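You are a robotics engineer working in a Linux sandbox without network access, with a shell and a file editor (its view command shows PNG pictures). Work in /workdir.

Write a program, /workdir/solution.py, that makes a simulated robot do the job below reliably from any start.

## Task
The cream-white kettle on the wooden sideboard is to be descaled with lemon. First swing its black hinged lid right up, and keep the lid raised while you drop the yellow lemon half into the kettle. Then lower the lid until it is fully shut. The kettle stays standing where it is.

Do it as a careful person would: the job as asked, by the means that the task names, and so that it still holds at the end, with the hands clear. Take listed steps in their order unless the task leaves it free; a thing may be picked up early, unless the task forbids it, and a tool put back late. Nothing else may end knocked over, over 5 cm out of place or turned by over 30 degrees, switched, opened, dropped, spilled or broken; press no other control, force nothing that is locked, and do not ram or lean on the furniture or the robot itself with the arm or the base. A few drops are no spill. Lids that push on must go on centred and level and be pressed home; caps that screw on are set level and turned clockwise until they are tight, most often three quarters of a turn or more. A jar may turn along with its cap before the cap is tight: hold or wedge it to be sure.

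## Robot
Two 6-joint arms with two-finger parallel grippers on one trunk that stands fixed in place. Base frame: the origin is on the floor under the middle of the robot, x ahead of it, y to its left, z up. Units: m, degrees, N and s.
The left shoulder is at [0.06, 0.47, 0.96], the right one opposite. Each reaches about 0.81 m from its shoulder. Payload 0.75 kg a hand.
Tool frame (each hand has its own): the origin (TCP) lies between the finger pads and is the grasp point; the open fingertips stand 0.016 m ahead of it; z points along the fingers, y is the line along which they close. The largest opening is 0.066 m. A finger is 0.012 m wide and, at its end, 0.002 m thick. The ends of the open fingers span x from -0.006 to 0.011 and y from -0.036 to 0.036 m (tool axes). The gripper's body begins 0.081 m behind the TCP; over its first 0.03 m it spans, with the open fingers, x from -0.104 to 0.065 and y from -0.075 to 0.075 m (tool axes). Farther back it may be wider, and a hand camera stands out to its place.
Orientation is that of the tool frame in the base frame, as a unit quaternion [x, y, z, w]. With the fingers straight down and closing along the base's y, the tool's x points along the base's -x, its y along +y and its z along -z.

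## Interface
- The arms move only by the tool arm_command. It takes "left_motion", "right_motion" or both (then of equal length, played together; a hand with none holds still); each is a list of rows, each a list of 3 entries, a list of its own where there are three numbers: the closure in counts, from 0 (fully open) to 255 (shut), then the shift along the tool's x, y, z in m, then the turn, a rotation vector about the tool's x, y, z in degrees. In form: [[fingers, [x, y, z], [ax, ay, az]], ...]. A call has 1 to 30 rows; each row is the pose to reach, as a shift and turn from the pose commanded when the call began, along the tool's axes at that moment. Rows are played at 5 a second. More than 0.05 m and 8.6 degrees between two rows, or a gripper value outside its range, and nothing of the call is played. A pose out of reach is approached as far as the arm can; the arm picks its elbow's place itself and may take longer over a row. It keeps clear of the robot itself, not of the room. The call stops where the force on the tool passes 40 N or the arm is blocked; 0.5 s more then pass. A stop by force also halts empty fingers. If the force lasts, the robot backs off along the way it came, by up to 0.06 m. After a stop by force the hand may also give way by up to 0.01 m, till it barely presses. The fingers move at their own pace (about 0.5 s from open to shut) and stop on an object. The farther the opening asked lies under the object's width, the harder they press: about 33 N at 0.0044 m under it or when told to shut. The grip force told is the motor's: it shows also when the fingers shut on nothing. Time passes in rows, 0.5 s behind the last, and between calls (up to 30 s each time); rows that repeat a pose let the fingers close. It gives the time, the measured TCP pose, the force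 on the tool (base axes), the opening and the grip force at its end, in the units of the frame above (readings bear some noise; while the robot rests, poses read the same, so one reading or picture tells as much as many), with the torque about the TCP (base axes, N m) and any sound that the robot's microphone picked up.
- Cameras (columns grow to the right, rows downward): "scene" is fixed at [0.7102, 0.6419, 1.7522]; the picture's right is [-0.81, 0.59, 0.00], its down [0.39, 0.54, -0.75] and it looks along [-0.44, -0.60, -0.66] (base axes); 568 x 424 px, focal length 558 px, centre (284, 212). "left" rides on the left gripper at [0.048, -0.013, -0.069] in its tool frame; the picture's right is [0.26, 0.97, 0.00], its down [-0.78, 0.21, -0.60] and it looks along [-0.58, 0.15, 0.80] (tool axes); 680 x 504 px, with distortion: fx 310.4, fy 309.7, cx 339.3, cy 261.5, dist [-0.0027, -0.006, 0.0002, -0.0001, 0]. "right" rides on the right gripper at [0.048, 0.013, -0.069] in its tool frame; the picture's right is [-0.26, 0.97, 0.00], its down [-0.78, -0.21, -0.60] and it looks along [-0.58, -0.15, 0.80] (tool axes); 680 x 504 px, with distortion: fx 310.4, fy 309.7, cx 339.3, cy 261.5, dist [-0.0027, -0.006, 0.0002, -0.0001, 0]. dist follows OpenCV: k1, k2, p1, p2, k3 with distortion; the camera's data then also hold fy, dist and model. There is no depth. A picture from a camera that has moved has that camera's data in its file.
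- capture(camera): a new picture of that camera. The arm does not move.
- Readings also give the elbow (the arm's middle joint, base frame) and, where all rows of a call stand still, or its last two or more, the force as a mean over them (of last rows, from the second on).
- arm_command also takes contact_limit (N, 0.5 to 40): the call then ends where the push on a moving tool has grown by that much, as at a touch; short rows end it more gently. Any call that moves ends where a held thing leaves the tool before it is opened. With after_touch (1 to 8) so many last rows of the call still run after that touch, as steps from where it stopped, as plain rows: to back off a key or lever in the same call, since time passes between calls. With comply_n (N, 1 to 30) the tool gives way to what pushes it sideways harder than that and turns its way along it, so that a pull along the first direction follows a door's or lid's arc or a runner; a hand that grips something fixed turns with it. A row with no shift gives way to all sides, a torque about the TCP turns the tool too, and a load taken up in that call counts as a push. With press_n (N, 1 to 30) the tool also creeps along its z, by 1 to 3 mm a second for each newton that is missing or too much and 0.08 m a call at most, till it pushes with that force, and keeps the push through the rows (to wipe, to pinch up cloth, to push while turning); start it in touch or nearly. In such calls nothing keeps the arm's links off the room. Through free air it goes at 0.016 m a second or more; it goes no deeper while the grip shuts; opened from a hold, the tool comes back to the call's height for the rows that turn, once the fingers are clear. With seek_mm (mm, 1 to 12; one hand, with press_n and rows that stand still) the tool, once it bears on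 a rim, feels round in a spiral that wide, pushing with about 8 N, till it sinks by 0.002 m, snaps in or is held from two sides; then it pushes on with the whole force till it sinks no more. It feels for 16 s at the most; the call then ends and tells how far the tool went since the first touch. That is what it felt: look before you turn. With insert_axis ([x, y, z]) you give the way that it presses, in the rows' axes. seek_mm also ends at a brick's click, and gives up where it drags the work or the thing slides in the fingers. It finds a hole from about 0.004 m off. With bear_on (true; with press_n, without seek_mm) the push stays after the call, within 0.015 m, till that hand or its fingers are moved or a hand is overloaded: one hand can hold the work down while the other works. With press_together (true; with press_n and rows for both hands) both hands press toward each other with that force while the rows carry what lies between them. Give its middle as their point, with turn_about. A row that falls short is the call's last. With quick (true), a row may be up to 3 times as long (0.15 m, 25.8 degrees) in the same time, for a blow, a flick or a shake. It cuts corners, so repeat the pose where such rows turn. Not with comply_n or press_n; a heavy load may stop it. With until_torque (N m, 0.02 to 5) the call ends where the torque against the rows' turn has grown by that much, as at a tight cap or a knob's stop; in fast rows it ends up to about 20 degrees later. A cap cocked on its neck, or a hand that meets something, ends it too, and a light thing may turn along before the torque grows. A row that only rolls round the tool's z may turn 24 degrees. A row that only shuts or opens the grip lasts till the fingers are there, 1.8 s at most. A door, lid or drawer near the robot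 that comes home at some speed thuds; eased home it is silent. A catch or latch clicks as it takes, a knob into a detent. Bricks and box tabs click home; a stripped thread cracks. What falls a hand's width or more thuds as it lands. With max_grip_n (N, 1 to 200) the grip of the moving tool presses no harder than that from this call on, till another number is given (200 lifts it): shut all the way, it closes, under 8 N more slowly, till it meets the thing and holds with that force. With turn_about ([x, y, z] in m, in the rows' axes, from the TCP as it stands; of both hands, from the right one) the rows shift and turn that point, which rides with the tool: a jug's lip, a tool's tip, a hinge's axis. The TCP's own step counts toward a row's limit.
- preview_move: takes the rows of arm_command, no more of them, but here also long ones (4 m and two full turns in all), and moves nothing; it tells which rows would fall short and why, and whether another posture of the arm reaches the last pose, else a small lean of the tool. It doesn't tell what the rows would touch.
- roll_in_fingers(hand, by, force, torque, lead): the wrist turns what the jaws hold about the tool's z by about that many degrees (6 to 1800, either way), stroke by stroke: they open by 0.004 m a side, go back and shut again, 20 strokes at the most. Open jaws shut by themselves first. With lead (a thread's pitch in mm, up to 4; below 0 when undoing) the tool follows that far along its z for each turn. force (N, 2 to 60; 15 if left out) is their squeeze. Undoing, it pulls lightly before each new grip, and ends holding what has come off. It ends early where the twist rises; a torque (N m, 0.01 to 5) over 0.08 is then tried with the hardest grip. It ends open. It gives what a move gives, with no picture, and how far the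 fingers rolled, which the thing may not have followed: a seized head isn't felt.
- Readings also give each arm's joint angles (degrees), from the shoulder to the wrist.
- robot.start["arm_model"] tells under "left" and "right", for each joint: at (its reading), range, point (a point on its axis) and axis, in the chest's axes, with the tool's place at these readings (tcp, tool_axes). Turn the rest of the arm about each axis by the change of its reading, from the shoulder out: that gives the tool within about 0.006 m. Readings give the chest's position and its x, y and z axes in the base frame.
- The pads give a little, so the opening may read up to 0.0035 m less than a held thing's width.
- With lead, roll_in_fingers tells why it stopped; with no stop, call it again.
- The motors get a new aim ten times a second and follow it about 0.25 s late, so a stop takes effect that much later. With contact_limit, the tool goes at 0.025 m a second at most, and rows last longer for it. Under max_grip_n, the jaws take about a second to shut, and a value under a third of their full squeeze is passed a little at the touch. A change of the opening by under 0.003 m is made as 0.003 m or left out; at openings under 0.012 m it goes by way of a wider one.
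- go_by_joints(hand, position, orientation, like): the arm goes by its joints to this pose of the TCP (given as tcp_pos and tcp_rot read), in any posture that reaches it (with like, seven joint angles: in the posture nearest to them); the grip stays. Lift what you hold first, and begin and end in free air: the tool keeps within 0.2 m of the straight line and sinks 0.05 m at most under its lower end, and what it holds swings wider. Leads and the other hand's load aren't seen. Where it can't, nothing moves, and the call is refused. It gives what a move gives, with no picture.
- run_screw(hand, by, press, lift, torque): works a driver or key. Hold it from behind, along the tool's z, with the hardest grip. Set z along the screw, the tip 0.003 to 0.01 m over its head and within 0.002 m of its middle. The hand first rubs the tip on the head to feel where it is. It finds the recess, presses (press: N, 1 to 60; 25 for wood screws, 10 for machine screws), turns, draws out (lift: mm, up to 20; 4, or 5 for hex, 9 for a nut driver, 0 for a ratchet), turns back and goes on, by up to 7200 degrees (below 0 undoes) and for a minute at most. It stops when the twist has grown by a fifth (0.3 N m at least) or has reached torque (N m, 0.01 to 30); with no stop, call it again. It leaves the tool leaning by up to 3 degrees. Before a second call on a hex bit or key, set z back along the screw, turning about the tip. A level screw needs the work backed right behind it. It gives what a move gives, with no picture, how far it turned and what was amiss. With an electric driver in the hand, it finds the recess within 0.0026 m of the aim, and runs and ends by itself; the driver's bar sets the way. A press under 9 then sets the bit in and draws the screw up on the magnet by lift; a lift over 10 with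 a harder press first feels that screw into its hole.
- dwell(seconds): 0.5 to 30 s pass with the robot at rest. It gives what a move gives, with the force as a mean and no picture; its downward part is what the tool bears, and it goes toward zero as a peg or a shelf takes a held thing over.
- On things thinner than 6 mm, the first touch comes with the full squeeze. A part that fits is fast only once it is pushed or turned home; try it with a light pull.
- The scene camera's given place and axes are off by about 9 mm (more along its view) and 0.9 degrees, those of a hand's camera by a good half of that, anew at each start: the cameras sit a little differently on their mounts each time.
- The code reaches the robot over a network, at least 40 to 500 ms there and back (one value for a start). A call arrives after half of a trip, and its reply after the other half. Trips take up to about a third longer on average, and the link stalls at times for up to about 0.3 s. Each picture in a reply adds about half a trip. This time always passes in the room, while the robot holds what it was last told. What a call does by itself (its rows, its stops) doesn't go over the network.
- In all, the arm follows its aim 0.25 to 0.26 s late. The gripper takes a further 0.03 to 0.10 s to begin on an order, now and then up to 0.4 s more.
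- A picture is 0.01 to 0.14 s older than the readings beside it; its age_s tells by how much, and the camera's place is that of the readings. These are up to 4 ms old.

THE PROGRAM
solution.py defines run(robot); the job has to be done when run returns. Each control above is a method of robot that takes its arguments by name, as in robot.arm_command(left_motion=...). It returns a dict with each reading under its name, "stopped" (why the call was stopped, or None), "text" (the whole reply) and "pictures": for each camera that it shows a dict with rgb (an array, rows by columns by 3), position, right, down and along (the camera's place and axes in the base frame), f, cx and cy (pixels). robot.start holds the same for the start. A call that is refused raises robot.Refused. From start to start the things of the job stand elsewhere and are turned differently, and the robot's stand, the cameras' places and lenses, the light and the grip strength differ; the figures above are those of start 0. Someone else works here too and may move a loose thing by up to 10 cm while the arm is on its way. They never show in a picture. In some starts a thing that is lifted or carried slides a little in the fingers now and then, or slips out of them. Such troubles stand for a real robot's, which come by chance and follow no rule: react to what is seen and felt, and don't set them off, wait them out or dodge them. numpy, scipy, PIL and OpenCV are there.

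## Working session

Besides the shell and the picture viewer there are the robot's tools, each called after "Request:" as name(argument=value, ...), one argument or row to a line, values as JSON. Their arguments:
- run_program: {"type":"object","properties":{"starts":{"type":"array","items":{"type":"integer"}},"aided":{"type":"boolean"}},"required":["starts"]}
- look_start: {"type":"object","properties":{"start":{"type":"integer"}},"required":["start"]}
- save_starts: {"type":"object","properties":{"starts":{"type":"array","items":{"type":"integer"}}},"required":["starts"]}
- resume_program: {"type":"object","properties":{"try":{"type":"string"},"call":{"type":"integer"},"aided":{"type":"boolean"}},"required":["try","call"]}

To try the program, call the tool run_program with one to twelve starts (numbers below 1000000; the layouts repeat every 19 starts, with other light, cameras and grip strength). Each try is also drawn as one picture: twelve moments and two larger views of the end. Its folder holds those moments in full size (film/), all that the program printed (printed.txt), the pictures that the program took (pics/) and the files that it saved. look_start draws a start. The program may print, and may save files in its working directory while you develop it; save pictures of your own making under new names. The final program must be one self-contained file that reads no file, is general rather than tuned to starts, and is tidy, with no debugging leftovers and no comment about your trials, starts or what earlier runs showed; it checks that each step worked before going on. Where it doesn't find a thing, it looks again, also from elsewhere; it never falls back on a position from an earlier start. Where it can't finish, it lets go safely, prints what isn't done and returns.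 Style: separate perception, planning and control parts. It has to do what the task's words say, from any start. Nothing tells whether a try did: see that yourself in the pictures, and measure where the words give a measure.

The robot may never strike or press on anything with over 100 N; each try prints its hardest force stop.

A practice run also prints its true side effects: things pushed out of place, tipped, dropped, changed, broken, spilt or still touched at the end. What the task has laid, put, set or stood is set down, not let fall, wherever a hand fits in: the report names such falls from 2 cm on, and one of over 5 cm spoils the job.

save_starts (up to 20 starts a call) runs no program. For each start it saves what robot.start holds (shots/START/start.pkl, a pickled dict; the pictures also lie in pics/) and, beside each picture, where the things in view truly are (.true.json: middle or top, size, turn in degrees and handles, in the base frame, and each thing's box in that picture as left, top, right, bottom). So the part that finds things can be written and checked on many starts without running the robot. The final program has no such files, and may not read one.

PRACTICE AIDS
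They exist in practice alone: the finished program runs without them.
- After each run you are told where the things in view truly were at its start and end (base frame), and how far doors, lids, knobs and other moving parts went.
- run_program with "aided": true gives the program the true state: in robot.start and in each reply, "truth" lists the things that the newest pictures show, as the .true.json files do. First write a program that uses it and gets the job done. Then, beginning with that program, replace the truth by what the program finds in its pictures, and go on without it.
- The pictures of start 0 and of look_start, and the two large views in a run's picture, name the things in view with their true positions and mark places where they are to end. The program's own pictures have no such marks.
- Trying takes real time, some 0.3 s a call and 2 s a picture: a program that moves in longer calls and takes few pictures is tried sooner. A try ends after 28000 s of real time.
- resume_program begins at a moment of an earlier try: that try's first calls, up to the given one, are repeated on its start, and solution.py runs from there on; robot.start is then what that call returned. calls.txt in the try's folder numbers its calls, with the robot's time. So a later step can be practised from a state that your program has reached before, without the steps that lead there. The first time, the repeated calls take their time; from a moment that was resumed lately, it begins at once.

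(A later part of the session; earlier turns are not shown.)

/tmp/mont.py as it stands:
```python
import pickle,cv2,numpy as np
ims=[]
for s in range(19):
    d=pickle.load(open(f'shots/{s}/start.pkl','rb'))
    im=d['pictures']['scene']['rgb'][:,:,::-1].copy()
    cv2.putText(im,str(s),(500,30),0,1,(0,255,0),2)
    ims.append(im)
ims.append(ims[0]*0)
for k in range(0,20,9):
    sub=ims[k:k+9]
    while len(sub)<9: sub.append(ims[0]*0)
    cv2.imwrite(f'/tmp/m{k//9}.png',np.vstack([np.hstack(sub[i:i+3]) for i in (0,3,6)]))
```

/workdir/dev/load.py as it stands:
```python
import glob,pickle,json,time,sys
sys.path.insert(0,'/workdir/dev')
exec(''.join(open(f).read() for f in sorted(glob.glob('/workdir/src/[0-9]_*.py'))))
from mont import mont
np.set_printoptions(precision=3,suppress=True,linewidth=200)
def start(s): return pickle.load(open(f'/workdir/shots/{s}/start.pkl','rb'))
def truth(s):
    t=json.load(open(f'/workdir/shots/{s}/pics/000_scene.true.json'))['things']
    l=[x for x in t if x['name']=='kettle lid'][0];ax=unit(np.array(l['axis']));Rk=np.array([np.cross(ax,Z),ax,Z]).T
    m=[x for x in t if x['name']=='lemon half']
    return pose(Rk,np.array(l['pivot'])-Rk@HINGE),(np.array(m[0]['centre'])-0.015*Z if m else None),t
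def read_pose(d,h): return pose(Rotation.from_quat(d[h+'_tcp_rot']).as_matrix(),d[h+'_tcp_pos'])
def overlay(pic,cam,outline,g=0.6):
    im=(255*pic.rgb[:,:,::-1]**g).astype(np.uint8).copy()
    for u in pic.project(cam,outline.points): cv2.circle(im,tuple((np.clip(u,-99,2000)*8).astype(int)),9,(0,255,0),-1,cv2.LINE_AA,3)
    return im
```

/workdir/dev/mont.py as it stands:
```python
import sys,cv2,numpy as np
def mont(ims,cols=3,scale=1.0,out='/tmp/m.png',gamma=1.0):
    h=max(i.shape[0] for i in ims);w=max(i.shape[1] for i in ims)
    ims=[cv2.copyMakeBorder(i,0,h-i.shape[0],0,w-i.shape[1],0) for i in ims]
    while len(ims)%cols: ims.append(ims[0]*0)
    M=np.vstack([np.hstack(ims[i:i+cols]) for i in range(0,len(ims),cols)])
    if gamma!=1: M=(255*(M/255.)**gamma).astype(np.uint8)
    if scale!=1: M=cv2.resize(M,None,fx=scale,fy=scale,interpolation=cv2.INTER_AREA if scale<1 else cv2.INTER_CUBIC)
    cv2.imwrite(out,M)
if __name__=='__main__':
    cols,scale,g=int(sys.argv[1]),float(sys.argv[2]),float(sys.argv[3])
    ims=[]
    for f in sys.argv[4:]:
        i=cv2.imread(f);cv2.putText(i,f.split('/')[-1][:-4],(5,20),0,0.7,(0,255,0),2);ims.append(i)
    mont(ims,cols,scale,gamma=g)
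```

```bash
cd /workdir; cat src/3_planning.py
```

```text
# ----------------------------------------------------------------------------------------------
# Planning: hands and kettle are sets of balls (x, y, z, radius); the least strained pose is chosen
# ----------------------------------------------------------------------------------------------

LEMON_IN_HAND = np.array([0.004, 0.0, TIP_AHEAD])
LEMON_HOVER = 0.13
DROP_POINT = np.array([-0.006, 0.0, RIM_HEIGHT + 0.035])


def balls(points, radius):
    return np.c_[points, np.broadcast_to(radius, len(points))]


def placed(at, some_balls):
    return balls(carry(at, some_balls[:, :3]), some_balls[:, 3])


def clearance(a, b):
    return (cdist(a[:, :3], b[:, :3]) - a[:, 3:] - b[:, 3]).min()


def palm_balls():
    """The gripper behind its fingers: the rail, the camera above it, the housing below it and the wrist."""
    pairs = np.array([(0.008, 0.064, -0.086, 0.016), (-0.01, 0.064, -0.086, 0.016), (0.0, 0.03, -0.088, 0.022),
                      (0.052, 0.013, -0.078, 0.018), (-0.095, 0.009, -0.111, 0.014), (-0.078, 0.009, -0.12, 0.014)])
    middle = [(-0.045, 0.0, -0.118, 0.025), (0.0, 0.0, -0.14, 0.035), (0.0, 0.0, -0.19, 0.04)]
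    return np.vstack([pairs, pairs * [1, -1, 1, 1], middle])


def hand_balls(opening):
    finger = np.array([(0.004, 0.003, 0.01, 0.006), (0.002, 0.007, -0.012, 0.012),
                       (-0.002, 0.011, -0.036, 0.019), (-0.004, 0.014, -0.06, 0.024)]) + [0, opening / 2, 0, 0]
    return np.vstack([finger, finger * [1, -1, 1, 1], palm_balls()])


def kettle_balls():
    """The body with its rim, handle and switch."""
    bearings = np.arange(0.0, 360, 15)
    wall = [balls((body_radius(height) - 0.02) * ring(bearings) + height * Z, 0.02)
            for height in np.linspace(0.02, 0.175, 9)]
    switch = [(0.055, -0.097, 0.022, 0.025)]
    return np.vstack(wall + [balls(rim_curve(bearings)[0], 0.003), balls(handle_curve(), 0.012), switch])


def lid_balls(angle):
    lid = np.vstack([radius * ring(np.arange(0.0, 360, 15)) + LID_HEIGHT * Z for radius in (0.025, LID_RADIUS - 0.003)])
    lid[:, 0] = np.maximum(lid[:, 0], LID_FRONT + 0.003)
    return placed(lid_swing(angle), balls(lid, 0.005))


def shortfall(value, wanted):
    """Zero while the value is as large as wanted, one where nothing is left of it."""
    return max(0.0, 1 - value / wanted) ** 2


def strain(model, tool, flipped):
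    """Grows as a pose nears the end of the arm's reach, a joint's limit or the straight wrist; 1 is at it."""
    joints = model.joints(tool, flipped)
    travel_left = np.minimum(joints - JOINT_LOW, JOINT_HIGH - joints).min()
    return (shortfall(model.spare_reach(tool) - 0.002, 0.015) + shortfall(travel_left - 3, 12)
            + shortfall(abs(joints[4]) - 8, 15))


def holding(point, in_hand, heading, dip, roll=0.0):
    """The tool pose that has this point at a place between its fingers."""
    axes = pointing(heading, dip, roll)
    return pose(axes, point - axes @ in_hand)


def stood_off(tool, back, up):
    """The tool pose drawn back level, against the way it points, and raised."""
    return shifted(tool, up * Z - back * ring(bearing(tool[:, 2])))


def knob_in_hand(dip):
    """Where the knob sits between the pads: as deep as the fingers' lower edges allow over the lid."""
    return np.array([np.interp(dip, (6, 12), (0.001, 0.0025)), 0.0, np.interp(dip, (6, 12), (0.008, -0.002))])


def plan_knob_grip(model, kettle, wrist_ways):
    """A grip on the knob, from the side, that can follow the lid up and then leaves the mouth free.

    The outstretched arm is kept turned toward the middle, away from what stands to the sides.
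    Gives the tool pose in the frame of the shut kettle, and the way the wrist is bent for it.
    """
    palm, body = palm_balls(), kettle_balls()
    over_mouth = balls(DROP_POINT + np.outer([0.0, 0.04, 0.08], Z), 0.04)
    swings = [lid_swing(angle) for angle in np.linspace(0, LID_OPEN - 2, 5)]

    def cost(grip, dip, flipped):
        tools = [kettle @ swing @ grip for swing in swings]
        outward = sum(shortfall(model.joints(tool, flipped)[0] - 25, 5) for tool in tools)
        room = min(clearance(placed(swing @ grip, palm), body) for swing in swings)
        free = clearance(placed(swings[-1] @ grip, palm), over_mouth)
        return (10 * max(strain(model, tool, flipped) for tool in tools) + 3 * shortfall(dip - 3, 8)
                + 20 * shortfall(room, 0.022) + 2 * shortfall(free, 0.06) + 25 * outward
                + 0.3 * (grip[0, 2] ** 2 + grip[2, 2] ** 2))

    options = []
    for flank, skew, dip, flipped in product((-90, 90), range(-40, 41, 2), (6, 8, 10, 12, 15), wrist_ways):
        grip = holding(KNOB, knob_in_hand(dip), flank + skew, dip)
        if model.spare_reach(kettle @ grip) > -0.05:
            options.append((cost(grip, dip, flipped), grip, flipped))
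    return min(options, key=lambda option: option[0], default=(0, None, None))[1:]


def knob_approach(side, kettle, grip, share, back, up):
    """A pose on the way to the knob, turned by a share of the angle to the arm's own direction."""
    tool, knob = kettle @ grip, carry(kettle, KNOB)
    swing = share * wrap(bearing(knob - SHOULDER[side]) - bearing(tool[:, 2]))
    return turned_about(knob, swing * Z) @ stood_off(tool, back, up)


def plan_drop(model, kettle, obstacles, coming_from):
    """The tool pose that holds the lemon over the mouth, with the jaws level and the camera looking in."""
    hand = hand_balls(OPENING)
    point = carry(kettle, DROP_POINT)
    outward = bearing(point - SHOULDER[model.side])

    def cost(tool, dip, roll):
        tools = (tool, drop_approach(tool))
        twist = model.joints(tool, False)[5] - model.joints(coming_from, False)[5]
        return (10 * max(strain(model, t, False) for t in tools) + ((dip - 40) / 40) ** 2 + (roll / 25) ** 2
                + (twist / 250) ** 2
                + 10 * shortfall(min(clearance(placed(t, hand), obstacles) for t in tools), 0.025))

    options = []
    for skew, dip, roll in product(range(-50, 51, 5), range(20, 56, 5), (-10, 0, 10)):
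        tool = holding(point, LEMON_IN_HAND - 0.01 * Z, outward + skew, dip, roll)
        options.append((cost(tool, dip, roll), tool))
    return min(options, key=lambda option: option[0])[1]


def drop_approach(drop):
    return stood_off(drop, 0.07, 0.03)


def pinching(point, axes):
    """The tool pose whose fingertips come down to the point's level on both sides of it."""
    return pose(axes, point - axes @ LEMON_IN_HAND + 0.005 * abs(axes[2, 0]) * Z)


def plan_lemon_grip(model, point, kettle, obstacles):
    """The tool pose for taking the lemon from above. The jaws close across the sideboard, where there is room."""
    hand = hand_balls(OPENING)
    inward = -90.0 * np.sign(point[1] - kettle[1, 3])

    def cost(tool, skew, dip):
        tools = [shifted(tool, height * Z) for height in np.linspace(0, LEMON_HOVER, 4)]
        return (10 * max(strain(model, t, False) for t in tools[:3]) + (skew / 60) ** 2 + ((dip - 100) / 30) ** 2
                + 10 * shortfall(min(clearance(placed(t, hand), obstacles) for t in tools), 0.025))

    options = []
    for skew, dip in product(range(-120, 121, 10), (50, 60, 70, 80, 90, 95, 100)):
        tool = pinching(point, pointing(inward + skew, dip))
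        options.append((cost(tool, skew, dip), tool))
    return min(options, key=lambda option: option[0])[1]


def plan_route(model, start, end, obstacles):
    """Joint waypoints from start to end, with a detour where the direct way passes too near to something."""
    hand = np.vstack([hand_balls(OPENING), [*LEMON_IN_HAND, LEMON_RADIUS]])
    middle = model.tool((start + end) / 2)
    away = ring(bearing(middle[:3, 3] - obstacles[:, :3].mean(0)))

    def cost(via):
        steps = np.vstack([np.linspace(start, via, 8)[2:], np.linspace(via, end, 8)[1:-2]])
        room = min(clearance(placed(model.tool(joints), hand), obstacles) for joints in steps)
        return 10 * shortfall(room, 0.04) + np.linalg.norm(via - (start + end) / 2) / 100

    detours = [model.joints(shifted(middle, out * away + up * Z), False) for out, up in product((0, 0.04, 0.08), repeat=2)]
    return [min([(start + end) / 2] + detours, key=cost), end]


def lookout(waist):
    """Joint angles that hold the hand high and drawn in, with its camera on the sideboard."""
    return np.array([waist, -35.0, 85.0, 0.0, 112.0, 0.0])
```

```bash
cd /workdir; cat src/2_perception.py; cat dev/wrap.py; cat build.sh; ls dev runs
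```

```text
# ----------------------------------------------------------------------------------------------
# Perception: outlines of known shapes are laid on the pictures' edges
# ----------------------------------------------------------------------------------------------

# The step in colour (red, green, blue) across an edge, from the thing outward.
DARK = (0.6, 0.3, 0.1)
CREAM = (-0.1, -0.3, -0.6)
YELLOW = (0.5, -1.3, 0.8)
FAINT = (0.0, 0.0, 0.0)

Outline = namedtuple("Outline", "points tangents outward step")
Fit = namedtuple("Fit", "camera support count")


class Picture:
    """A picture with its lens, its camera's given pose and a mask of what the fingers leave free."""

    def __init__(self, data):
        self.rgb = np.asarray(data["rgb"])[..., :3].astype(np.float32) / 255
        u, _, vt = np.linalg.svd(np.array([data["right"], data["down"], data["along"]], float).T)
        self.pose = pose(u @ vt, data["position"])
        self.focal = np.array([data["f"], data.get("fy", data["f"])], float)
        self.centre = np.array([data["cx"], data["cy"]], float)
        self.radial = np.asarray(data.get("dist", (0, 0)), float)[:2]
        self.tone = cv2.GaussianBlur(np.sqrt(self.rgb), (0, 0), 0.8)
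        self.free = np.zeros(self.rgb.shape[:2], np.float32)
        self.free[4:-4, 4:-4] = 1

    def bulge(self, flat):
        r2 = np.minimum(dot(flat, flat), 3)[..., None]
        return 1 + self.radial[0] * r2 + self.radial[1] * r2 ** 2

    def project(self, camera, points):
        local = (points - camera[:3, 3]) @ camera[:3, :3]
        flat = local[..., :2] / np.maximum(local[..., 2:], 1e-3)
        return flat * self.bulge(flat) * self.focal + self.centre

    def ray(self, camera, pixel):
        flat = (np.asarray(pixel, float) - self.centre) / self.focal
        return camera[:3, :3] @ unit(np.r_[flat / self.bulge(flat), 1.0])

    def trace(self, camera, outline):
        """The outline's pixels and their outward normals."""
        pixels = self.project(camera, outline.points)
        normals = unit(self.project(camera, outline.points + 1e-4 * outline.tangents) - pixels)[:, ::-1] * [1, -1]
        outward = self.project(camera, outline.points + 1e-4 * outline.outward) - pixels
        return pixels, normals * np.sign(dot(normals, outward))[:, None]

    def hide_fingers(self, mount, opening):
        for sign in (-1, 1):
            _, lower, upper = (self.project(mount, edge) for edge in finger_edges(opening, sign))
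            ways = [unit(edge[-1] - edge[0]) for edge in (lower, upper)]
            corners = np.array([lower[0] + 2000 * ways[0], lower[0] - 6 * ways[0],
                                upper[0] - 6 * ways[1], upper[0] + 2000 * ways[1]]).astype(np.int32)
            cv2.fillPoly(self.free, [corners], 0)
            cv2.polylines(self.free, [corners], True, 0, 12)


def sample(image, pixels):
    pixels = np.clip(pixels, -10, 2000).astype(np.float32)
    shape = pixels.shape[:-1]
    pixels = pixels.reshape(-1, shape[-1], 2)
    values = cv2.remap(image, pixels[..., 0], pixels[..., 1], cv2.INTER_LINEAR, borderMode=cv2.BORDER_REPLICATE)
    return values.reshape(shape + image.shape[2:])


def stroke(points, outward, step, keep=True):
    """A piece of outline along a run of points."""
    parts = (points, unit(np.gradient(points, axis=0)), np.broadcast_to(outward, points.shape),
             np.broadcast_to(step, points.shape))
    return Outline(*(part[np.broadcast_to(keep, len(points))] for part in parts))


def tube_stroke(line, radius, eye, toward, step, keep=True, inward=False):
    """The edge of a tube round a line as seen from the eye, on the side that `toward` names."""
    across = unit(np.cross(np.gradient(line, axis=0), eye - line))
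    across *= np.sign(dot(across, toward))[:, None]
    return stroke(line + radius * across, -across if inward else across, step, keep)


def joined(strokes):
    return Outline(*(np.vstack(parts) for parts in zip(*strokes)))


def kept(outline, keep):
    return Outline(*(part[keep] for part in outline))


def moved(outline, by):
    axes = by[:3, :3].T
    return Outline(carry(by, outline.points), outline.tangents @ axes, outline.outward @ axes, outline.step)


def finger_edges(opening, sign):
    """A finger's tip, lower inner and upper outer edge, in the tool frame."""
    top = np.array([0.0088, opening / 2 - 0.0002, TIP_AHEAD])
    bottom = top - 0.0097 * X
    back = np.linspace(0.003, 0.05, 24)[:, None]
    edges = (np.linspace(top, bottom, 8)[1:-1], bottom + back * [-0.351, 0.0945, -1],
             top + 0.002 * Y + 0.8 * back * [0.207, 0.414, -1])
    return [edge * [1, sign, 1] for edge in edges]


def finger_outline(_eye):
    return joined([stroke(edge, outward, DARK) for sign in (-1, 1)
                   for edge, outward in zip(finger_edges(OPENING, sign), (-sign * Y, -sign * Y, X + sign * Y))])


def unhidden(outline, eye):
    """The outline without what lies behind the kettle's body."""
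    sight = outline.points[:, None] + unit(eye - outline.points)[:, None] * np.linspace(0.006, 0.25, 30)[:, None]
    inside = np.hypot(sight[..., 0], sight[..., 1]) < body_radius(sight[..., 2]) - 0.002
    return kept(outline, ~(inside & (sight[..., 2] < RIM_HEIGHT)).any(1))


def body_outline(eye, lid_shut=False):
    """The kettle without its lid: sides, foot, rim, handle and water gauge."""
    heights = np.linspace(0.035, 0.185, 24)
    radii = body_radius(heights)
    grazing = (radii - 0.108 * (eye[2] - heights)) / np.hypot(*eye[:2])
    strokes = []
    for sign in (-1, 1):
        out = ring(bearing(eye) + sign * np.degrees(np.arccos(np.clip(grazing, -1, 1))))
        keep = (np.abs(grazing) < 0.95) & ((heights < 0.14) | (out[:, 0] > -0.5))
        strokes.append(stroke(out * radii[:, None] + heights[:, None] * Z, out, CREAM, keep))

    bearings = np.arange(-177.0, 180, 6)
    foot = 0.078 * ring(bearings) + 0.0162 * Z
    beside_switch = np.abs(bearings + 60) > 15
    strokes.append(stroke(foot, -Z, CREAM, (dot(ring(bearings), unit(eye - foot)) > 0.15) & beside_switch))

    bearings = np.arange(2.0, 360, 4)
    rim, spout = rim_curve(bearings)
    out = np.cross(unit(np.gradient(rim, axis=0)), Z)
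    facing, beside_hinge = dot(out, unit(eye - rim)), np.abs(wrap(bearings)) > 21
    near = (facing > 0.15) & beside_hinge & (spout < 0.7)
    far = ((facing < -0.1) | (spout > 0.7)) & beside_hinge & (spout > (0.1 if lid_shut else -1))
    strokes += [tube_stroke(rim, 0.002, eye, out, CREAM, near, inward=True),
                tube_stroke(rim, 0.002, eye, out, DARK, far)]

    handle = handle_curve()
    across = np.cross(unit(np.gradient(handle, axis=0)), unit(eye - handle))
    strokes += [tube_stroke(handle, 0.0108, eye, sign * across, DARK, dot(across, across) > 0.3) for sign in (-1, 1)]

    out = ring(-102.2)
    along = np.cross(Z, out)
    if dot(out, unit(eye - 0.07 * out - 0.09 * Z)) > 0.25:
        def gauge(sideways, height):
            return np.outer(body_radius(height) - 0.0009, out) + np.outer(sideways, along) + np.outer(height, Z)
        for sign, end in ((-1, 0.0333), (1, 0.1441)):
            strokes += [stroke(gauge(np.full(10, sign * 0.0123), np.linspace(0.042, 0.135, 10)), sign * along, DARK),
                        stroke(gauge(np.linspace(-0.007, 0.007, 3), np.full(3, end)), sign * Z, DARK)]
    return unhidden(joined(strokes), eye)


def lid_outline(eye, angle):
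    """A lid that is shut or nearly so: its far edge, its straight front edge and the knob."""
    swing = lid_swing(angle)
    local = carry(inverse(swing), eye)
    out = ring(np.arange(-129.0, 130, 6))
    edge = LID_RADIUS * out + [0.0009, 0, LID_HEIGHT]
    front = np.linspace([LID_FRONT, -0.035, LID_HEIGHT], [LID_FRONT, 0.035, LID_HEIGHT], 12)
    strokes = [tube_stroke(edge, 0.002, local, out, DARK, (out[:, 0] < 0.93) & (dot(out, local - edge) < 0)),
               tube_stroke(front, 0.002, local, -X, FAINT)]
    if local[2] > LID_HEIGHT:
        sideways = unit(np.cross(local - KNOB, Z))
        bearings = np.arange(-54.0, 235, 12)
        out = ring(bearings)[:, :2] @ [sideways, np.cross(sideways, unit(local - KNOB))]
        level = out * [1, 1, 0]
        cap = KNOB + 0.0067 * level / np.sqrt(dot(level, level) + 0.003)[:, None] + 0.005 * out
        strokes.append(stroke(cap, out, FAINT))
    return moved(joined(strokes), swing)


def shut_outline(eye, angle=0.0):
    return joined([body_outline(eye, lid_shut=True), lid_outline(eye, angle)])


def ajar_outline(eye):
    return shut_outline(eye, LID_AJAR)


def lemon_outline(eye, up=Z):
    """The lemon half about the middle of its cut face, with its dome toward `up`."""
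    distance = np.linalg.norm(eye)
    sight = eye / distance
    circle = ring(np.arange(0.0, 360, 6))[:, :2]

    def round_about(axis):
        first = unit(np.cross(axis, [0.48, 0.6, 0.64]))
        return circle @ [first, np.cross(axis, first)]

    share = LEMON_RADIUS / distance
    dome = np.sqrt(1 - share ** 2) * round_about(sight) + share * sight
    cut = round_about(up)
    on_outline = (dot(cut, eye) > LEMON_RADIUS) == (dot(up, eye) > 0)
    return joined([stroke(LEMON_RADIUS * dome, dome, YELLOW, dot(dome, up) > 0),
                   stroke(LEMON_RADIUS * cut, cut, YELLOW, on_outline)])


def nearest_edges(picture, pixels, normals, step, reach):
    """For each pixel the offset of the best edge along its normal, and that edge's weight (0 to 1)."""
    offsets = np.arange(-reach - 1, reach + 1.01, 0.5)
    lines = pixels[:, None] + normals[:, None] * offsets[:, None]
    beside = normals[:, None, ::-1] * [1, -1]
    tones = sum(sample(picture.tone, lines + k * beside) for k in (-1, 0, 1)) / 3
    change, offsets = tones[:, 4:] - tones[:, :-4], offsets[2:-2]
    strength = np.where(step.any(1)[:, None], dot(change, step[:, None]), 2 * np.linalg.norm(change, axis=-1))
    best = np.clip((strength * np.exp(-0.6 * (offsets / reach) ** 2)).argmax(1), 1, len(offsets) - 2)
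    before, peak, after = (strength[np.arange(len(best)), best + k] for k in (-1, 0, 1))
    fraction = np.clip(0.5 * (before - after) / np.minimum(before - 2 * peak + after, -1e-6), -1, 1)
    return offsets[best] + 0.5 * fraction, np.clip((peak - 0.02) / 0.06, 0, 1)


def edge_scores(picture, camera, outline, shifts, blurred, width, full=0.1):
    """How well the outline lies on edges of the blurred picture, for each shift of the camera."""
    outline = kept(outline, outline.step.any(1))
    _, normals = picture.trace(camera, outline)
    pixels = picture.project(camera, outline.points - shifts[:, None])
    change = sample(blurred, pixels + width * normals) - sample(blurred, pixels - width * normals)
    return (np.tanh(dot(change, outline.step) / full) * sample(picture.free, pixels)).mean(1)


def grid(*axes):
    return np.stack(np.meshgrid(*axes), -1).reshape(-1, len(axes))


def search_outline(picture, camera, shape, middle, sideways, depth, steps=25, full=0.1):
    """Shift the camera across and along its line of sight to where the shape fits best."""
    sight = middle - camera[:3, 3]
    first = unit(np.cross(sight, camera[:3, 1]))
    across = np.linspace(-sideways, sideways, steps)
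    along = np.unique(np.linspace(-depth, depth, 9))
    shifts = grid(across, across, along) @ [first, unit(np.cross(sight, first)), unit(sight)]
    width = max(1.5, sideways / steps * picture.focal[0] / np.linalg.norm(sight))
    blurred = cv2.GaussianBlur(picture.tone, (0, 0), width)
    scores = edge_scores(picture, camera, shape(camera[:3, 3]), shifts, blurred, width, full)
    return shifted(camera, shifts[scores.argmax()])


def fit_outline(picture, camera, shape, pivot, loose, reaches):
    """Refine the camera's pose in the shape's frame. `loose` is the doubt about its place and axes."""
    doubt = np.repeat(loose, 3)
    change = np.zeros(6)

    def varied(by):
        return shifted(turned_about(pivot, (by * doubt)[3:]) @ camera, (by * doubt)[:3])

    def matches(reach):
        outline = shape(varied(change)[:3, 3])
        outline = kept(outline, sample(picture.free, picture.project(varied(change), outline.points)) > 0.5)
        if len(outline.points) < 10:
            return None
        pixels, normals = picture.trace(varied(change), outline)
        return (outline.points, pixels, normals) + nearest_edges(picture, pixels, normals, outline.step, reach)

    for reach in reaches:
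        found = matches(reach)
        if found is None:
            return Fit(camera, 0.0, 0)
        points, pixels, normals, offsets, weights = found

        def misfit(by):
            miss = dot(picture.project(varied(by), points) - pixels, normals) - offsets
            return np.r_[0.6 * weights * np.sign(miss) * np.sqrt(np.log1p((miss / max(0.7, reach / 6)) ** 2)), by]

        change = least_squares(misfit, change + 1e-3, max_nfev=15).x
    found = matches(4)
    if found is None:
        return Fit(camera, 0.0, 0)
    on_edge = (np.abs(found[3]) < 1.5) & (found[4] > 0.3)
    return Fit(varied(change), on_edge.mean(), on_edge.sum())


def merit(fit):
    """Outline points that lie on an edge count for a fit, the others against it."""
    return fit.count * (1.7 - 0.7 / max(fit.support, 0.01))


def find_mount(views, given):
    """The hand camera's true pose in the tool frame, from the open fingers in some of its pictures.

    The brightest of each pixel is taken, so that the dark fingers stand out all round.
    """
    picture = Picture(views[0])
    picture.tone = np.max([Picture(view).tone for view in views], axis=0)
    tips = TIP_AHEAD * Z

    def contrast(mount):
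        return edge_scores(picture, mount, finger_outline(None), np.zeros((1, 3)), picture.tone, 2.0, full=0.3)[0]

    mounts = []
    for nearer in np.linspace(-0.015, 0.015, 11):
        start = shifted(given, nearer * unit(tips - given[:3, 3]))
        start = search_outline(picture, start, finger_outline, tips, 0.016, 0.0, steps=33, full=0.3)
        mounts.append(fit_outline(picture, start, finger_outline, start[:3, 3], (0.005, 0.5), (8, 5, 3, 2)).camera)
    return max(mounts, key=contrast)


def find_kettle(picture, viewpoint):
    """The pose of the shut kettle anywhere on the sideboard, and the share of its outline seen."""
    def best_near(place, yaw, spread, steps, width, blurred):
        kettle = pose(turn(yaw * Z), place)
        camera = inverse(kettle) @ viewpoint
        shifts = grid(*[np.linspace(-spread, spread, steps)] * 2, [0.0])
        scores = edge_scores(picture, camera, shut_outline(camera[:3, 3]), -shifts @ kettle[:3, :3], blurred, width)
        return scores.max(), tuple(place + shifts[scores.argmax()])

    coarse, fine = (cv2.GaussianBlur(picture.tone, (0, 0), width) for width in (3.0, 1.2))
    blocks = grid(np.arange(0.27, 0.76, 0.12), np.arange(-0.42, 0.43, 0.12), [TOP_HEIGHT])
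    rough = sorted(max(best_near(block, yaw, 0.055, 12, 3.0, coarse) for yaw in range(0, 360, 45)) for block in blocks)
    fits = []
    for yaw in range(0, 360, 10):
        _, place = max(best_near(np.array(place), yaw, 0.02, 11, 1.5, fine) for _, place in rough[-2:])
        camera = inverse(pose(turn(yaw * Z), place)) @ viewpoint
        fits.append(fit_outline(picture, camera, shut_outline, 0.1 * Z, (0.02, 3.0), (5, 3, 3, 2)))
    fit = max(fits, key=merit)
    seen = viewpoint @ inverse(fit.camera)
    place = on_level(viewpoint[:3, 3], carry(seen, 0.1 * Z) - viewpoint[:3, 3], TOP_HEIGHT + 0.1)
    place = (place + carry(seen, 0.1 * Z)) / 2
    return pose(turn(bearing(seen[:, 0]) * Z), [*place[:2], TOP_HEIGHT]), fit.support if fit.count > 80 else 0.0


def on_level(eye, ray, height):
    return eye + ray * (height - eye[2]) / min(ray[2], -1e-6)


def fit_kettle(picture, camera, shape, doubt):
    """A hand camera's pose in the kettle's frame, from a guess that may be off by `doubt`."""
    middle = 0.17 * Z
    starts = [camera, search_outline(picture, camera, shape, middle, doubt, doubt / 2)]
    fits = [fit_outline(picture, start, shape, middle, (0.02, 3.0), (14, 10, 6, 4, 3, 3)) for start in starts]
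    return max(fits, key=merit)


def lid_gap(picture, camera):
    """The angle of a lid that is shut or nearly so, measured against the body alone."""
    camera = fit_outline(picture, camera, lambda eye: body_outline(eye, True), 0.17 * Z, (0.02, 3.0), (6, 4, 3)).camera

    def on_edges(angle):
        outline = lid_outline(camera[:3, 3], angle)
        pixels, normals = picture.trace(camera, outline)
        offsets, weights = nearest_edges(picture, pixels, normals, outline.step, 3)
        return np.mean(sample(picture.free, pixels) * weights * np.exp(-(offsets / 1.5) ** 2))

    return max(np.arange(-3.0, 10, 0.25), key=on_edges)


def yellow_mask(picture):
    hue, saturation, value = cv2.split(cv2.cvtColor(cv2.GaussianBlur(picture.rgb, (0, 0), 1.0), cv2.COLOR_RGB2HSV))
    return ((hue > 35) & (hue < 68) & (saturation > 0.6) & (value > 0.15)).astype(np.uint8)


def lemon_places(picture, camera):
    """Where yellow, round patches of the lemon's size lie on the sideboard; the likeliest first."""
    mask = cv2.morphologyEx(yellow_mask(picture), cv2.MORPH_OPEN, np.ones((3, 3)))
    eye, found = camera[:3, 3], []
    for contour in cv2.findContours(mask, cv2.RETR_EXTERNAL, cv2.CHAIN_APPROX_SIMPLE)[0]:
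        moments = cv2.moments(cv2.convexHull(contour))
        if moments["m00"] < 60:
            continue
        ray = picture.ray(camera, np.array([moments["m10"], moments["m01"]]) / moments["m00"])
        place = on_level(eye, ray, TOP_HEIGHT + 0.008)
        radius = LEMON_RADIUS * picture.focal[0] / np.linalg.norm(place - eye)
        expected = np.pi * radius ** 2 * (1 - ray[2]) / 2 / dot(ray, camera[:3, 2]) ** 3
        size = moments["m00"] / expected
        solid = cv2.contourArea(contour) / moments["m00"]
        if 0.3 < size < 1.8 and solid > 0.6 and 0.2 < place[0] < 0.85 and abs(place[1]) < 0.75:
            found.append((abs(np.log(size)) + 1 - solid, (*place[:2], TOP_HEIGHT)))
    return [np.array(place) for _, place in sorted(found)]


def fit_lemon(picture, camera, place):
    """The point at which to pinch the lemon, whichever way up it lies, and the share of its outline seen."""
    found = []
    for up, height in ((Z, 0.0), (-Z, LEMON_RADIUS)):
        def shape(eye):
            return lemon_outline(eye, up)

        start = search_outline(picture, shifted(camera, -place - height * Z), shape, 0.01 * up, 0.015, 0.03, steps=15)
        fit = fit_outline(picture, start, shape, np.zeros(3), (0.02, 0.01), (10, 6, 4, 3))
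        foot = camera[:3, 3] - fit.camera[:3, 3] - height * Z
        support = fit.support if fit.count >= 20 else 0.0
        found.append((support - 8 * abs(foot[2] - TOP_HEIGHT), support, foot + 0.6 * height * Z))
    _, support, point = max(found, key=lambda f: f[0])
    return point, support


class ArmModel:
    """Ties an arm's joint readings to where its tool is in the room, from sightings of the kettle."""

    DOUBT = np.r_[0.025, 0.025, 0.003, 0.5, 0.5, 2.0, np.full(6, 1.5)]

    def __init__(self, side):
        self.side = side
        self.base, self.offsets, self.sightings = np.eye(4), np.zeros(6), []

    def tool(self, joints):
        return self.base @ tool_pose(self.side, joints + self.offsets)

    def joints(self, tool, flipped):
        return joints_for(self.side, inverse(self.base) @ tool, flipped) - self.offsets

    def spare_reach(self, tool):
        return UPPER_ARM + FOREARM - stretch(self.side, inverse(self.base) @ tool)

    def add_sighting(self, joints, tool, landmark):
        """Refit the model. It is made truest at the landmark and for the newest sighting."""
        def adopt(scaled):
            values = scaled * self.DOUBT
            self.base, self.offsets = shifted(turned_about(landmark, values[3:6]), values[:3]), values[6:]

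        def misfit(scaled):
            adopt(scaled)
            parts = [scaled]
            for age, (reading, seen) in enumerate(self.sightings):
                error = self.tool(reading) @ inverse(seen)
                parts += [(carry(error, landmark) - landmark) / (0.0006 + 0.001 * age), turn_of(error) / (0.7 + 0.2 * age)]
            return np.concatenate(parts)

        surprise = carry(self.tool(joints) @ inverse(tool), landmark) - landmark
        self.sightings = [(joints, tool)] + (self.sightings[:5] if np.linalg.norm(surprise) < 0.012 else [])
        adopt(least_squares(misfit, np.full(12, 1e-3)).x)




import pickle as _pickle
_run = run


class _Log:
    def __init__(self, robot):
        self._robot, self.log = robot, [("start", {}, robot.start)]
        self.start, self.Refused = robot.start, robot.Refused

    def __getattr__(self, name):
        def call(**kw):
            reply = getattr(self._robot, name)(**kw)
            self.log.append((name, kw, reply))
            return reply
        return call


def run(robot):
    log = _Log(robot)
    try:
        _run(log)
    finally:
        _pickle.dump(log.log, open("log.pkl", "wb"))


_n = [0]


def _draw(pic, cam, outline, text):
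    im = (255 * pic.rgb[:, :, ::-1] ** 0.6).astype(np.uint8).copy()
    for u in pic.project(cam, outline.points):
        ok = sample(pic.free, u[None])[0] > 0.5
        cv2.circle(im, tuple((np.clip(u, -99, 2000) * 8).astype(int)), 9, (0, 255, 0) if ok else (255, 0, 0), -1, cv2.LINE_AA, 3)
    cv2.putText(im, "%d %s" % (_n[0], text), (5, 22), 0, 0.8, (0, 255, 255), 2)
    cv2.imwrite("fit%02d.jpg" % _n[0], im)
    _n[0] += 1


_fk, _fl = fit_kettle, fit_lemon


def fit_kettle(picture, camera, shape, doubt):
    f = _fk(picture, camera, shape, doubt)
    _draw(picture, f.camera, shape(f.camera[:3, 3]), "%.2f %d" % (f.support, f.count))
    return f


def fit_lemon(picture, camera, place):
    r = _fl(picture, camera, place)
    _draw(picture, shifted(camera, -r[0]), lemon_outline(camera[:3, 3] - r[0]), "%.2f" % r[1])
    return r
cd /workdir; cat src/[0-9]_*.py > solution.py; [ "$1" = dev ] && cat dev/wrap.py >> solution.py; python3 -m py_compile solution.py && wc -l solution.py
dev:
K.json
ctl0.py
e1.py
e2.py
ffit.py
ffit2.py
kfit.py
kfit0.py
kin.py
kmod.py
lg.py
load.py
mkreplay.py
mont.py
t1.py
t2.py
t3.py
t4.py
t5.py
tc.py
tc2.py
tc3.py
tc4.py
th.py
tk.py
tl.py
tl2.py
tp.py
tplan.py
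ty.py
vis0.py
wrap.py
zoom.py

runs:
002_start0
003_start0
004_start0
005_start0
006_start0
007_start0
008_start0
009_start1
009_start17
009_start3
009_start7
010_start17
011_start0
012_start1
012_start17
```

```bash
cd /workdir; cat dev/lg.py; cat runs/012_start1/printed.txt | head -60; python3 dev/lg.py 012_start1 18 50
```

```text
from load import *
run=sys.argv[1];log=pickle.load(open(glob.glob(f'/workdir/runs/{run}*/log.pkl')[0],'rb'))
a,b=(int(sys.argv[2]),int(sys.argv[3])) if len(sys.argv)>2 else (0,999)
for i,(n,kw,r) in enumerate(log):
    if not a<=i<=b: continue
    if n=='capture': print(i,'capture',kw['camera']);continue
    if n=='start': continue
    h=kw.get('hand') or ('left' if 'left_motion' in kw else 'right')
    extra={k:v for k,v in r.items() if not k.startswith(('left','right','chest')) and k not in('text','time','pictures') and v}
    print(i,n[:3],h[0],len(kw.get(h+'_motion',[])),r['time'],r[h+'_tcp_pos'],'F',r[h+'_force'],r[h+'_grip_width'],r[h+'_grasp_force'],extra)
kettle [0.421, -0.054] 0.063 0.851
lemons [0.354, 0.127, 0.898, 0.957]
sight right 0.84 115 [-33.9, 17.9, -6.2] 5.3
grip 58.0 6.0 True [0.2, 0.7, 0.4, 1.4, 0.2, 0.0] 0.25
sight right 0.83 85 [3.1, -0.4, 3.0] 1.8
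sight right 0.84 85 [-0.29, 0.374, -0.262] 0.42
ease [-1.1, -0.1, 0.2] 0.483
knob 0.023 [-0.7, -0.4, -1.0]
strain 4 -15.0 0.022 []
catch 7.9
lid 4.4 4.3 0.022 [1.0, -3.7, 0.5] [0.9, -0.1, -0.2] 7
sight right 0.77 55 [13.3, 2.1, 6.1] 3.0
ease [1.4, -0.3, 0.7] 0.445
ease [-2.8, -0.4, 0.3] 3.2
ease [-0.9, 0.7, 1.6] 0.148
ease [1.0, -0.6, -1.7] 0.093
knob 0.023 [0.4, 0.0, -1.1]
lid 22.7 16.4 0.022 [0.6, -0.7, 3.1] [1.0, -4.3, 4.7] 20
lid 42.4 35.2 0.021 [-1.3, 6.6, 6.6] [-0.1, -5.6, 5.7] 23
lid 62.2 59.0 0.019 [-3.1, 11.3, 10.0] [-0.9, -3.4, 3.1] 32
Setback: the right arm was stopped: stopped in row 10 (right hand): the force on the tool passed its limit at 40 N (the readings are from after the stop); the commanded pose is now the measured one.
lemons [0.354, 0.128, 0.897, 0.957]
Setback: the right arm was stopped: stopped in row 3 (right hand): the force on the tool passed its limit at 40 N (the readings are from after the stop); the commanded pose is now the measured one.
lemons [0.355, 0.131, 0.893, 0.94]
Setback: the right arm was stopped: stopped in row 3 (right hand): the force on the tool passed its limit at 40 N (the readings are from after the stop); the commanded pose is now the measured one.
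lid 12.0 19.6 0.066 [2.3, -10.2, -6.6] [-0.1, 5.8, -7.0] 17
kettle [0.44, -0.071] 2.6 0.69
lemons [0.354, 0.127, 0.899, 0.957]
sight right 0.3 27 [-21.7, 11.9, 5.8] 1.3
Setback: the right camera does not show the kettle as expected.
kettle [0.469, -0.06] 3.3 0.865
lemons [0.358, 0.148, 0.871, 0.66]
sight right 0.79 136 [6.5, 8.7, -22.3] 5.4
grip 66.0 6.0 False [0.302, 0.815, 0.54, 0.0, 0.0, 0.25] 0.25
sight right 0.78 84 [-5.1, 0.8, -1.4] 3.1
sight right 0.74 72 [-0.5, 1.3, -1.6] 0.821
ease [0.026, 0.578, 0.451] 0.154
knob 0.023 [0.489, 0.206, -0.24]
strain 7 -26.9 0.023 []
catch 6.2
lid 4.4 2.1 0.023 [1.9, -6.4, 2.5] [1.3, -1.2, 3.2] 15
sight right 0.16 13 [-1.1, -2.1, -5.3] 5.3
Setback: the right camera does not show the kettle as expected.
kettle [0.416, -0.066] 4.1 0.735
lemons
lemons [0.408, 0.122, 0.872, 0.99]
sight right 0.8 115 [-38.5, 2.8, -23.5] 5.6
grip 62.0 6.0 True [0.202, 0.565, 0.49, 0.4, 0.15, 0.0] 0.25
sight right 0.76 82 [0.8, -1.1, -1.2] 3.5
sight right 0.71 68 [-2.2, 0.3, -1.7] 2.6
ease [0.808, 0.559, -0.624] 0.233
knob 0.023 [0.15, 0.662, -0.722]
strain 5 -25.1 0.022 []
catch 6.3
lid 4.4 3.7 0.022 [1.2, -4.3, 1.0] [0.9, -0.2, 1.3] 11
sight right 0.06 4 [0.3, 6.7, 14.8] 0.985
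Setback: the right camera does not show the kettle as expected.
kettle [0.393, -0.067] 4.0 0.661
lemons [0.358, 0.146, 0.874, 0.627]
sight right 0.73 72 [-31.9, 16.2, -9.8] 4.4
18 arm r 3 36.0 [0.4419, -0.0827, 1.1244] F [-4.6, -8.6, -8.7] 0.0226 30.0 {}
19 arm r 3 37.3 [0.4414, -0.0808, 1.1264] F [-9.2, -9.8, -12.1] 0.0224 29.7 {}
20 arm r 3 38.6 [0.4453, -0.0827, 1.1316] F [-5.0, -6.0, -8.9] 0.0224 30.0 {}
21 arm r 1 39.5 [0.4453, -0.0825, 1.1316] F [0.1, -0.8, -2.6] 0.0224 30.2 {}
22 arm r 4 41.0 [0.4384, -0.0793, 1.1298] F [0.3, 2.4, 6.9] 0.0224 30.3 {}
23 arm r 4 42.7 [0.4396, -0.08, 1.1273] F [0.7, -0.4, 1.7] 0.066 0.0 {}
24 arm r 4 44.2 [0.439, -0.0797, 1.1341] F [12.3, 7.9, -1.1] 0.066 0.1 {}
25 capture right
26 arm r 5 46.5 [0.4285, -0.0833, 1.1206] F [13.0, 10.4, 0.5] 0.066 0.0 {}
27 arm r 4 48.0 [0.4255, -0.0836, 1.1319] F [2.8, -0.7, -7.0] 0.066 0.0 {}
28 arm r 4 49.5 [0.4239, -0.0833, 1.1209] F [-1.0, 2.5, 4.6] 0.066 0.1 {}
29 arm r 4 51.0 [0.425, -0.0837, 1.1327] F [1.7, -1.6, -8.1] 0.066 0.1 {}
30 arm r 4 52.5 [0.4261, -0.082, 1.1217] F [0.3, 3.5, 5.7] 0.066 0.0 {}
31 arm r 4 54.0 [0.4254, -0.0831, 1.1318] F [0.2, -2.1, -8.9] 0.066 0.1 {}
32 arm r 4 55.5 [0.4274, -0.0834, 1.119] F [3.3, 1.9, 5.0] 0.066 0.0 {}
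33 arm r 4 57.4 [0.4277, -0.0833, 1.1184] F [-1.2, -0.7, 5.0] 0.0226 30.1 {}
34 arm r 10 60.1 [0.4354, -0.0801, 1.1363] F [-16.4, -7.1, -8.3] 0.0218 29.7 {}
35 arm r 10 62.8 [0.4574, -0.0815, 1.1495] F [-17.7, -8.2, -12.4] 0.021 30.4 {}
36 arm r 10 65.5 [0.4846, -0.0827, 1.1564] F [-23.2, -9.5, -19.7] 0.0192 29.9 {}
37 arm r 10 68.2 [0.5099, -0.0803, 1.1576] F [23.6, 12.0, 15.2] 0.0172 30.6 {'stopped': 'stopped in row 10 (right hand): the force on the tool passed its limit at 40 N (the readings are from after the stop); the commanded pose is now the measured one', 'stops so far': '1, the hardest at 40 N', 'stopped in row 10 (right hand)': 'the force on the tool passed its limit at 40 N (the readings are from after the stop); the commanded pose is now the measured one'}
38 arm l 7 70.3 [0.2194, 0.3954, 1.249] F [2.9, 0.9, -7.0] 0.066 0.0 {'stops so far': '1, the hardest at 40 N'}
39 capture scene
40 arm r 5 72.0 [0.5081, -0.0822, 1.1574] F [-7.1, -2.6, -3.6] 0.0166 30.1 {'stopped': 'stopped in row 3 (right hand): the force on the tool passed its limit at 40 N (the readings are from after the stop); the commanded pose is now the measured one', 'stops so far': '2, the hardest at 40 N', 'stopped in row 3 (right hand)': 'the force on the tool passed its limit at 40 N (the readings are from after the stop); the commanded pose is now the measured one'}
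41 arm l 2 73.1 [0.2285, 0.3955, 1.2387] F [-2.3, -0.6, 4.2] 0.066 0.1 {'stops so far': '2, the hardest at 40 N'}
42 capture scene
43 arm r 5 74.8 [0.5093, -0.0819, 1.1555] F [0.6, 1.1, -2.0] 0.0158 29.8 {'stopped': 'stopped in row 3 (right hand): the force on the tool passed its limit at 40 N (the readings are from after the stop); the commanded pose is now the measured one', 'stops so far': '3, the hardest at 40 N', 'stopped in row 3 (right hand)': 'the force on the tool passed its limit at 40 N (the readings are from after the stop); the commanded pose is now the measured one'}
44 arm l 2 76.0 [0.2234, 0.3959, 1.2455] F [1.5, -3.1, -6.4] 0.066 0.1 {'stops so far': '3, the hardest at 40 N'}
45 arm r 4 77.9 [0.5081, -0.0816, 1.1614] F [10.3, 5.3, 7.2] 0.0652 0.0 {'stops so far': '3, the hardest at 40 N'}
46 arm r 20 82.7 [0.4538, -0.0862, 1.1738] F [16.4, 9.3, 7.1] 0.0656 0.1 {'stops so far': '3, the hardest at 40 N'}
47 arm r 13 86.0 [0.427, -0.0827, 1.1468] F [11.2, 11.6, 3.8] 0.0656 0.1 {'stops so far': '3, the hardest at 40 N'}
48 arm r 5 87.7 [0.4177, -0.0882, 1.1759] F [11.5, 10.2, 2.4] 0.0656 0.0 {'stops so far': '3, the hardest at 40 N'}
49 arm r 7 89.8 [0.3666, -0.1531, 1.2077] F [10.4, 9.3, 3.6] 0.0656 0.1 {'stops so far': '3, the hardest at 40 N'}
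50 arm r 16 93.7 [0.2726, -0.3388, 1.5616] F [-2.2, 4.1, -5.2] 0.0656 0.1 {'stops so far': '3, the hardest at 40 N'}
```

```bash
cd /workdir; head -30 runs/012_start17/printed.txt; python3 dev/lg.py 012_start17 10 32 | cut -c1-150; ls shots | head -3; ls shots/1/pics; cat shots/1/pics/*scene.true.json | head -c 1800; cat dev/load.py dev/tc4.py
```

```text
kettle [0.477, 0.029] -109.0 0.925
lemons [0.433, 0.223, 0.879, 0.99]
sight right 0.69 99 [-7.1, -11.0, -3.7] 4.4
grip 114.0 12.0 False [0.2, 1.1, 0.5, 0.3, 0.2, 0.2] 2.0
sight right 0.78 58 [-1.2, -2.6, -0.5] 2.4
sight right 0.7 39 [0.323, 0.335, -0.019] 1.2
ease [0.221, 0.888, 0.009] 0.329
knob 0.02 [0.3, 0.8, -1.1]
catch -0.39
Setback: the right arm was stopped: stopped in row 3 (right hand): the force on the tool passed its limit at 40 N (the readings are from after the stop); the commanded pose is now the measured one.
kettle [0.476, 0.03] -108.4 0.915
lemons [0.433, 0.223, 0.881, 0.973]
sight right 0.79 66 [2.3, -1.4, 2.4] 0.677
grip 114.0 10.0 False [0.2, 1.0, 0.4, 0.0, 0.2, 0.6] 2.0
sight right 0.69 49 [-0.9, -1.4, 0.3] 1.5
sight right 0.69 40 [1.0, 0.6, -0.7] 0.736
ease [0.1, 0.1, 3.6] 0.569
ease [0.2, 0.8, -3.4] 0.695
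ease [0.2, -1.2, 0.8] 0.189
ease [-0.393, 0.217, 0.941] 0.532
knob 0.021 [-0.1, 0.0, 1.0]
catch 6.4
Setback: the right arm was stopped: stopped in row 3 (right hand): the force on the tool passed its limit at 40 N (the readings are from after the stop); the commanded pose is now the measured one.
kettle [0.486, 0.049] -107.9 0.85
lemons [0.434, 0.22, 0.875, 0.957]
sight right 0.77 50 [7.0, 2.0, -7.2] 5.7
grip 116.0 10.0 False [0.165, 0.978, 0.539, 0.1, 0.3, 0.174] 2.0
sight right 0.69 61 [-5.0, -0.9, 1.7] 2.8
sight right 0.76 45 [0.264, 0.575, -0.095] 1.2
ease [-0.13, 0.024, -0.944] 0.154
10 arm r 9 21.7 [0.4844, 0.0501, 1.1667] F [-11.9, -23.0, -7.2] 0.0659 0.1 {}
11 capture right
12 arm r 7 24.9 [0.49, 0.0523, 1.1419] F [-11.5, -26.3, -6.5] 0.0659 0.0 {}
13 capture right
14 arm r 5 27.5 [0.4897, 0.0526, 1.1244] F [-8.7, -23.6, -4.7] 0.0659 0.0 {}
15 arm r 4 29.6 [0.4897, 0.0525, 1.1239] F [-11.7, -27.2, -1.0] 0.0195 32.6 {}
16 arm r 3 30.8 [0.4884, 0.0524, 1.1244] F [15.8, 33.0, 5.3] 0.0194 32.9 {}
17 arm r 3 32.0 [0.4881, 0.0525, 1.1239] F [13.6, 33.0, 4.9] 0.0194 32.8 {}
18 arm r 3 33.2 [0.4881, 0.052, 1.1241] F [3.2, 5.8, -4.4] 0.0194 32.8 {}
19 arm r 3 34.4 [0.4886, 0.0501, 1.1246] F [4.5, 11.9, -1.7] 0.0194 32.5 {}
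20 arm r 3 35.9 [0.4883, 0.0519, 1.124] F [-1.1, -1.1, 0.7] 0.0194 32.8 {'stopped': 'stopped in row 3 (right hand): the force on the tool passed its l
21 arm l 7 37.9 [0.2183, 0.3946, 1.2489] F [4.7, 1.9, 1.3] 0.0659 0.2 {'stops so far': '1, the hardest at 40 N'}
22 arm r 4 39.7 [0.4879, 0.0524, 1.1231] F [-3.7, -6.1, -1.5] 0.0659 0.0 {'stops so far': '1, the hardest at 40 N'}
23 arm r 5 41.3 [0.4831, 0.0463, 1.1769] F [12.1, 27.6, 5.7] 0.0659 0.0 {'stops so far': '1, the hardest at 40 N'}
24 arm r 8 43.5 [0.4107, 0.008, 1.218] F [8.0, 19.2, 5.2] 0.0659 0.1 {'stops so far': '1, the hardest at 40 N'}
25 arm r 20 48.2 [0.365, -0.4441, 1.4831] F [5.3, 5.9, 10.8] 0.0659 0.0 {'stops so far': '1, the hardest at 40 N'}
26 arm r 3 49.4 [0.3327, -0.481, 1.4957] F [5.0, 3.9, 13.9] 0.0659 0.1 {'stops so far': '1, the hardest at 40 N'}
27 capture scene
28 capture scene
29 arm r 20 58.7 [0.4169, -0.0409, 1.273] F [-5.8, -14.8, -7.6] 0.0659 0.0 {'stops so far': '1, the hardest at 40 N'}
30 arm r 5 60.3 [0.3701, 0.0418, 1.2041] F [-4.6, -16.4, -4.4] 0.0659 0.0 {'stops so far': '1, the hardest at 40 N'}
31 arm r 3 61.5 [0.361, 0.0371, 1.2253] F [3.4, 4.8, -4.5] 0.0659 0.1 {'stops so far': '1, the hardest at 40 N'}
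32 arm r 3 63.0 [0.3515, 0.0283, 1.247] F [3.4, 2.7, -5.6] 0.0659 0.1 {'stops so far': '1, the hardest at 40 N'}
0
1
10
000_left.json
000_left.png
000_left.true.json
000_right.json
000_right.png
000_right.true.json
000_scene.json
000_scene.png
000_scene.true.json
{"time_s": 0.0, "things": [{"name": "kettle lid", "centre": [0.433, -0.056, 1.099], "handles": [[0.417, -0.057, 1.122]], "moves": "turns", "axis": [0.0, 1.0, 0.0], "pivot": [0.492, -0.057, 1.099], "now": -0.0, "shut_open": [0.0, 82.0], "box": [323, 261, 395, 322]}, {"name": "lemon half", "centre": [0.365, 0.123, 0.915], "size": [0.058, 0.058, 0.03], "yaw": -21.0, "tilt": 0, "foot_top_z": [0.9, 0.93], "box": [275, 267, 302, 293]}, {"name": "kettle", "centre": [0.461, -0.057, 0.998], "size": [0.219, 0.156, 0.196], "yaw": 0.0, "tilt": 0, "foot_top_z": [0.9, 1.096], "handles": [[0.555, -0.057, 1.013]], "box": [303, 276, 427, 390]}, {"name": "tea cup", "centre": [0.4, 0.443, 0.944], "size": [0.07, 0.07, 0.088], "yaw": 0.0, "tilt": 0, "foot_top_z": [0.9, 0.988], "box": [256, 138, 286, 182]}, {"name": "capsule knob", "centre": [0.51, -0.46, 1.02], "handles": [[0.5, -0.46, 1.02]], "moves": "turns", "axis": [1.0, 0.0, 0.0], "pivot": [0.52, -0.46, 1.02], "now": -0.0, "shut_open": [0.0, 360.0]}, {"name": "toy capsule", "centre": [0.563, -0.451, 1.182], "size": [0.048, 0.048, 0.045], "yaw": -1.0, "tilt": 0, "foot_top_z": [1.16, 1.205]}, {"name": "toy capsule", "centre": [0.562, -0.514, 1.182], "size": [0.048, 0.048, 0.045], "yaw": 2.0, "tilt": 0, "foot_top_z": [1.16, 1.205]}, {"name": "toy capsule", "centre": [0.562, -0.39, 1.182], "size": [0.048, 0.048, 0.045], "yaw": 0.0, "tilt": 0, "foot_top_z": [1.16, 1.205]}, {"name": "tea cup", "centre": [0.4, 0.323, 0.944], "size": [0.07, 0.07, 0.088], "yaw": 5.0, "tilt": 0, "foot_top_z":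 [0.9, 0.988], "box": [267, 172, 299, 219]}, {"name": "toy capsule", "centre": [0.562, -0.327, 1.182], "size": [0.048, 0.048, 0.045], "yaw": 7.0, "tilt": 0, "foot_top_z": [1.16, 1.205], "box": [508, 384, 549, 424]}, {"name": "beer ticket key", "centre": [0.4import glob,pickle,json,time,sys
sys.path.insert(0,'/workdir/dev')
exec(''.join(open(f).read() for f in sorted(glob.glob('/workdir/src/[0-9]_*.py'))))
from mont import mont
np.set_printoptions(precision=3,suppress=True,linewidth=200)
def start(s): return pickle.load(open(f'/workdir/shots/{s}/start.pkl','rb'))
def truth(s):
    t=json.load(open(f'/workdir/shots/{s}/pics/000_scene.true.json'))['things']
    l=[x for x in t if x['name']=='kettle lid'][0];ax=unit(np.array(l['axis']));Rk=np.array([np.cross(ax,Z),ax,Z]).T
    m=[x for x in t if x['name']=='lemon half']
    return pose(Rk,np.array(l['pivot'])-Rk@HINGE),(np.array(m[0]['centre'])-0.015*Z if m else None),t
def read_pose(d,h): return pose(Rotation.from_quat(d[h+'_tcp_rot']).as_matrix(),d[h+'_tcp_pos'])
def overlay(pic,cam,outline,g=0.6):
    im=(255*pic.rgb[:,:,::-1]**g).astype(np.uint8).copy()
    for u in pic.project(cam,outline.points): cv2.circle(im,tuple((np.clip(u,-99,2000)*8).astype(int)),9,(0,255,0),-1,cv2.LINE_AA,3)
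    return im
from tc import *
R=ArmModel('right');palm=palm_balls()
for s in (0,1,4,16):
  K0,L,t=truth(s);c0=corner(t)
  for dx,dy in ((-.015,0),(.015,0),(0,-.015),(0,.015),(.012,.012),(-.012,-.012),(.012,-.012),(-.012,.012)):
    K=shifted(K0,[dx,dy,0]);c=c0+[dx,dy];g,f=plan_knob_grip(R,K,(False,True));A=np.linspace(0,82,9);T=[K@lid_swing(a)@g for a in A]
    print(s,dx,dy,'hd',round(bearing(g[:,2])),round(np.degrees(np.arcsin(-g[2,2]))),f,'mach',round(1000*min(mach(R,x,f,c) for x in T)),'spare',round(1000*min(R.spare_reach(x) for x in T)),'body',round(1000*min(clearance(placed(lid_swing(a)@g,palm),kettle_balls()) for a in A)))
```

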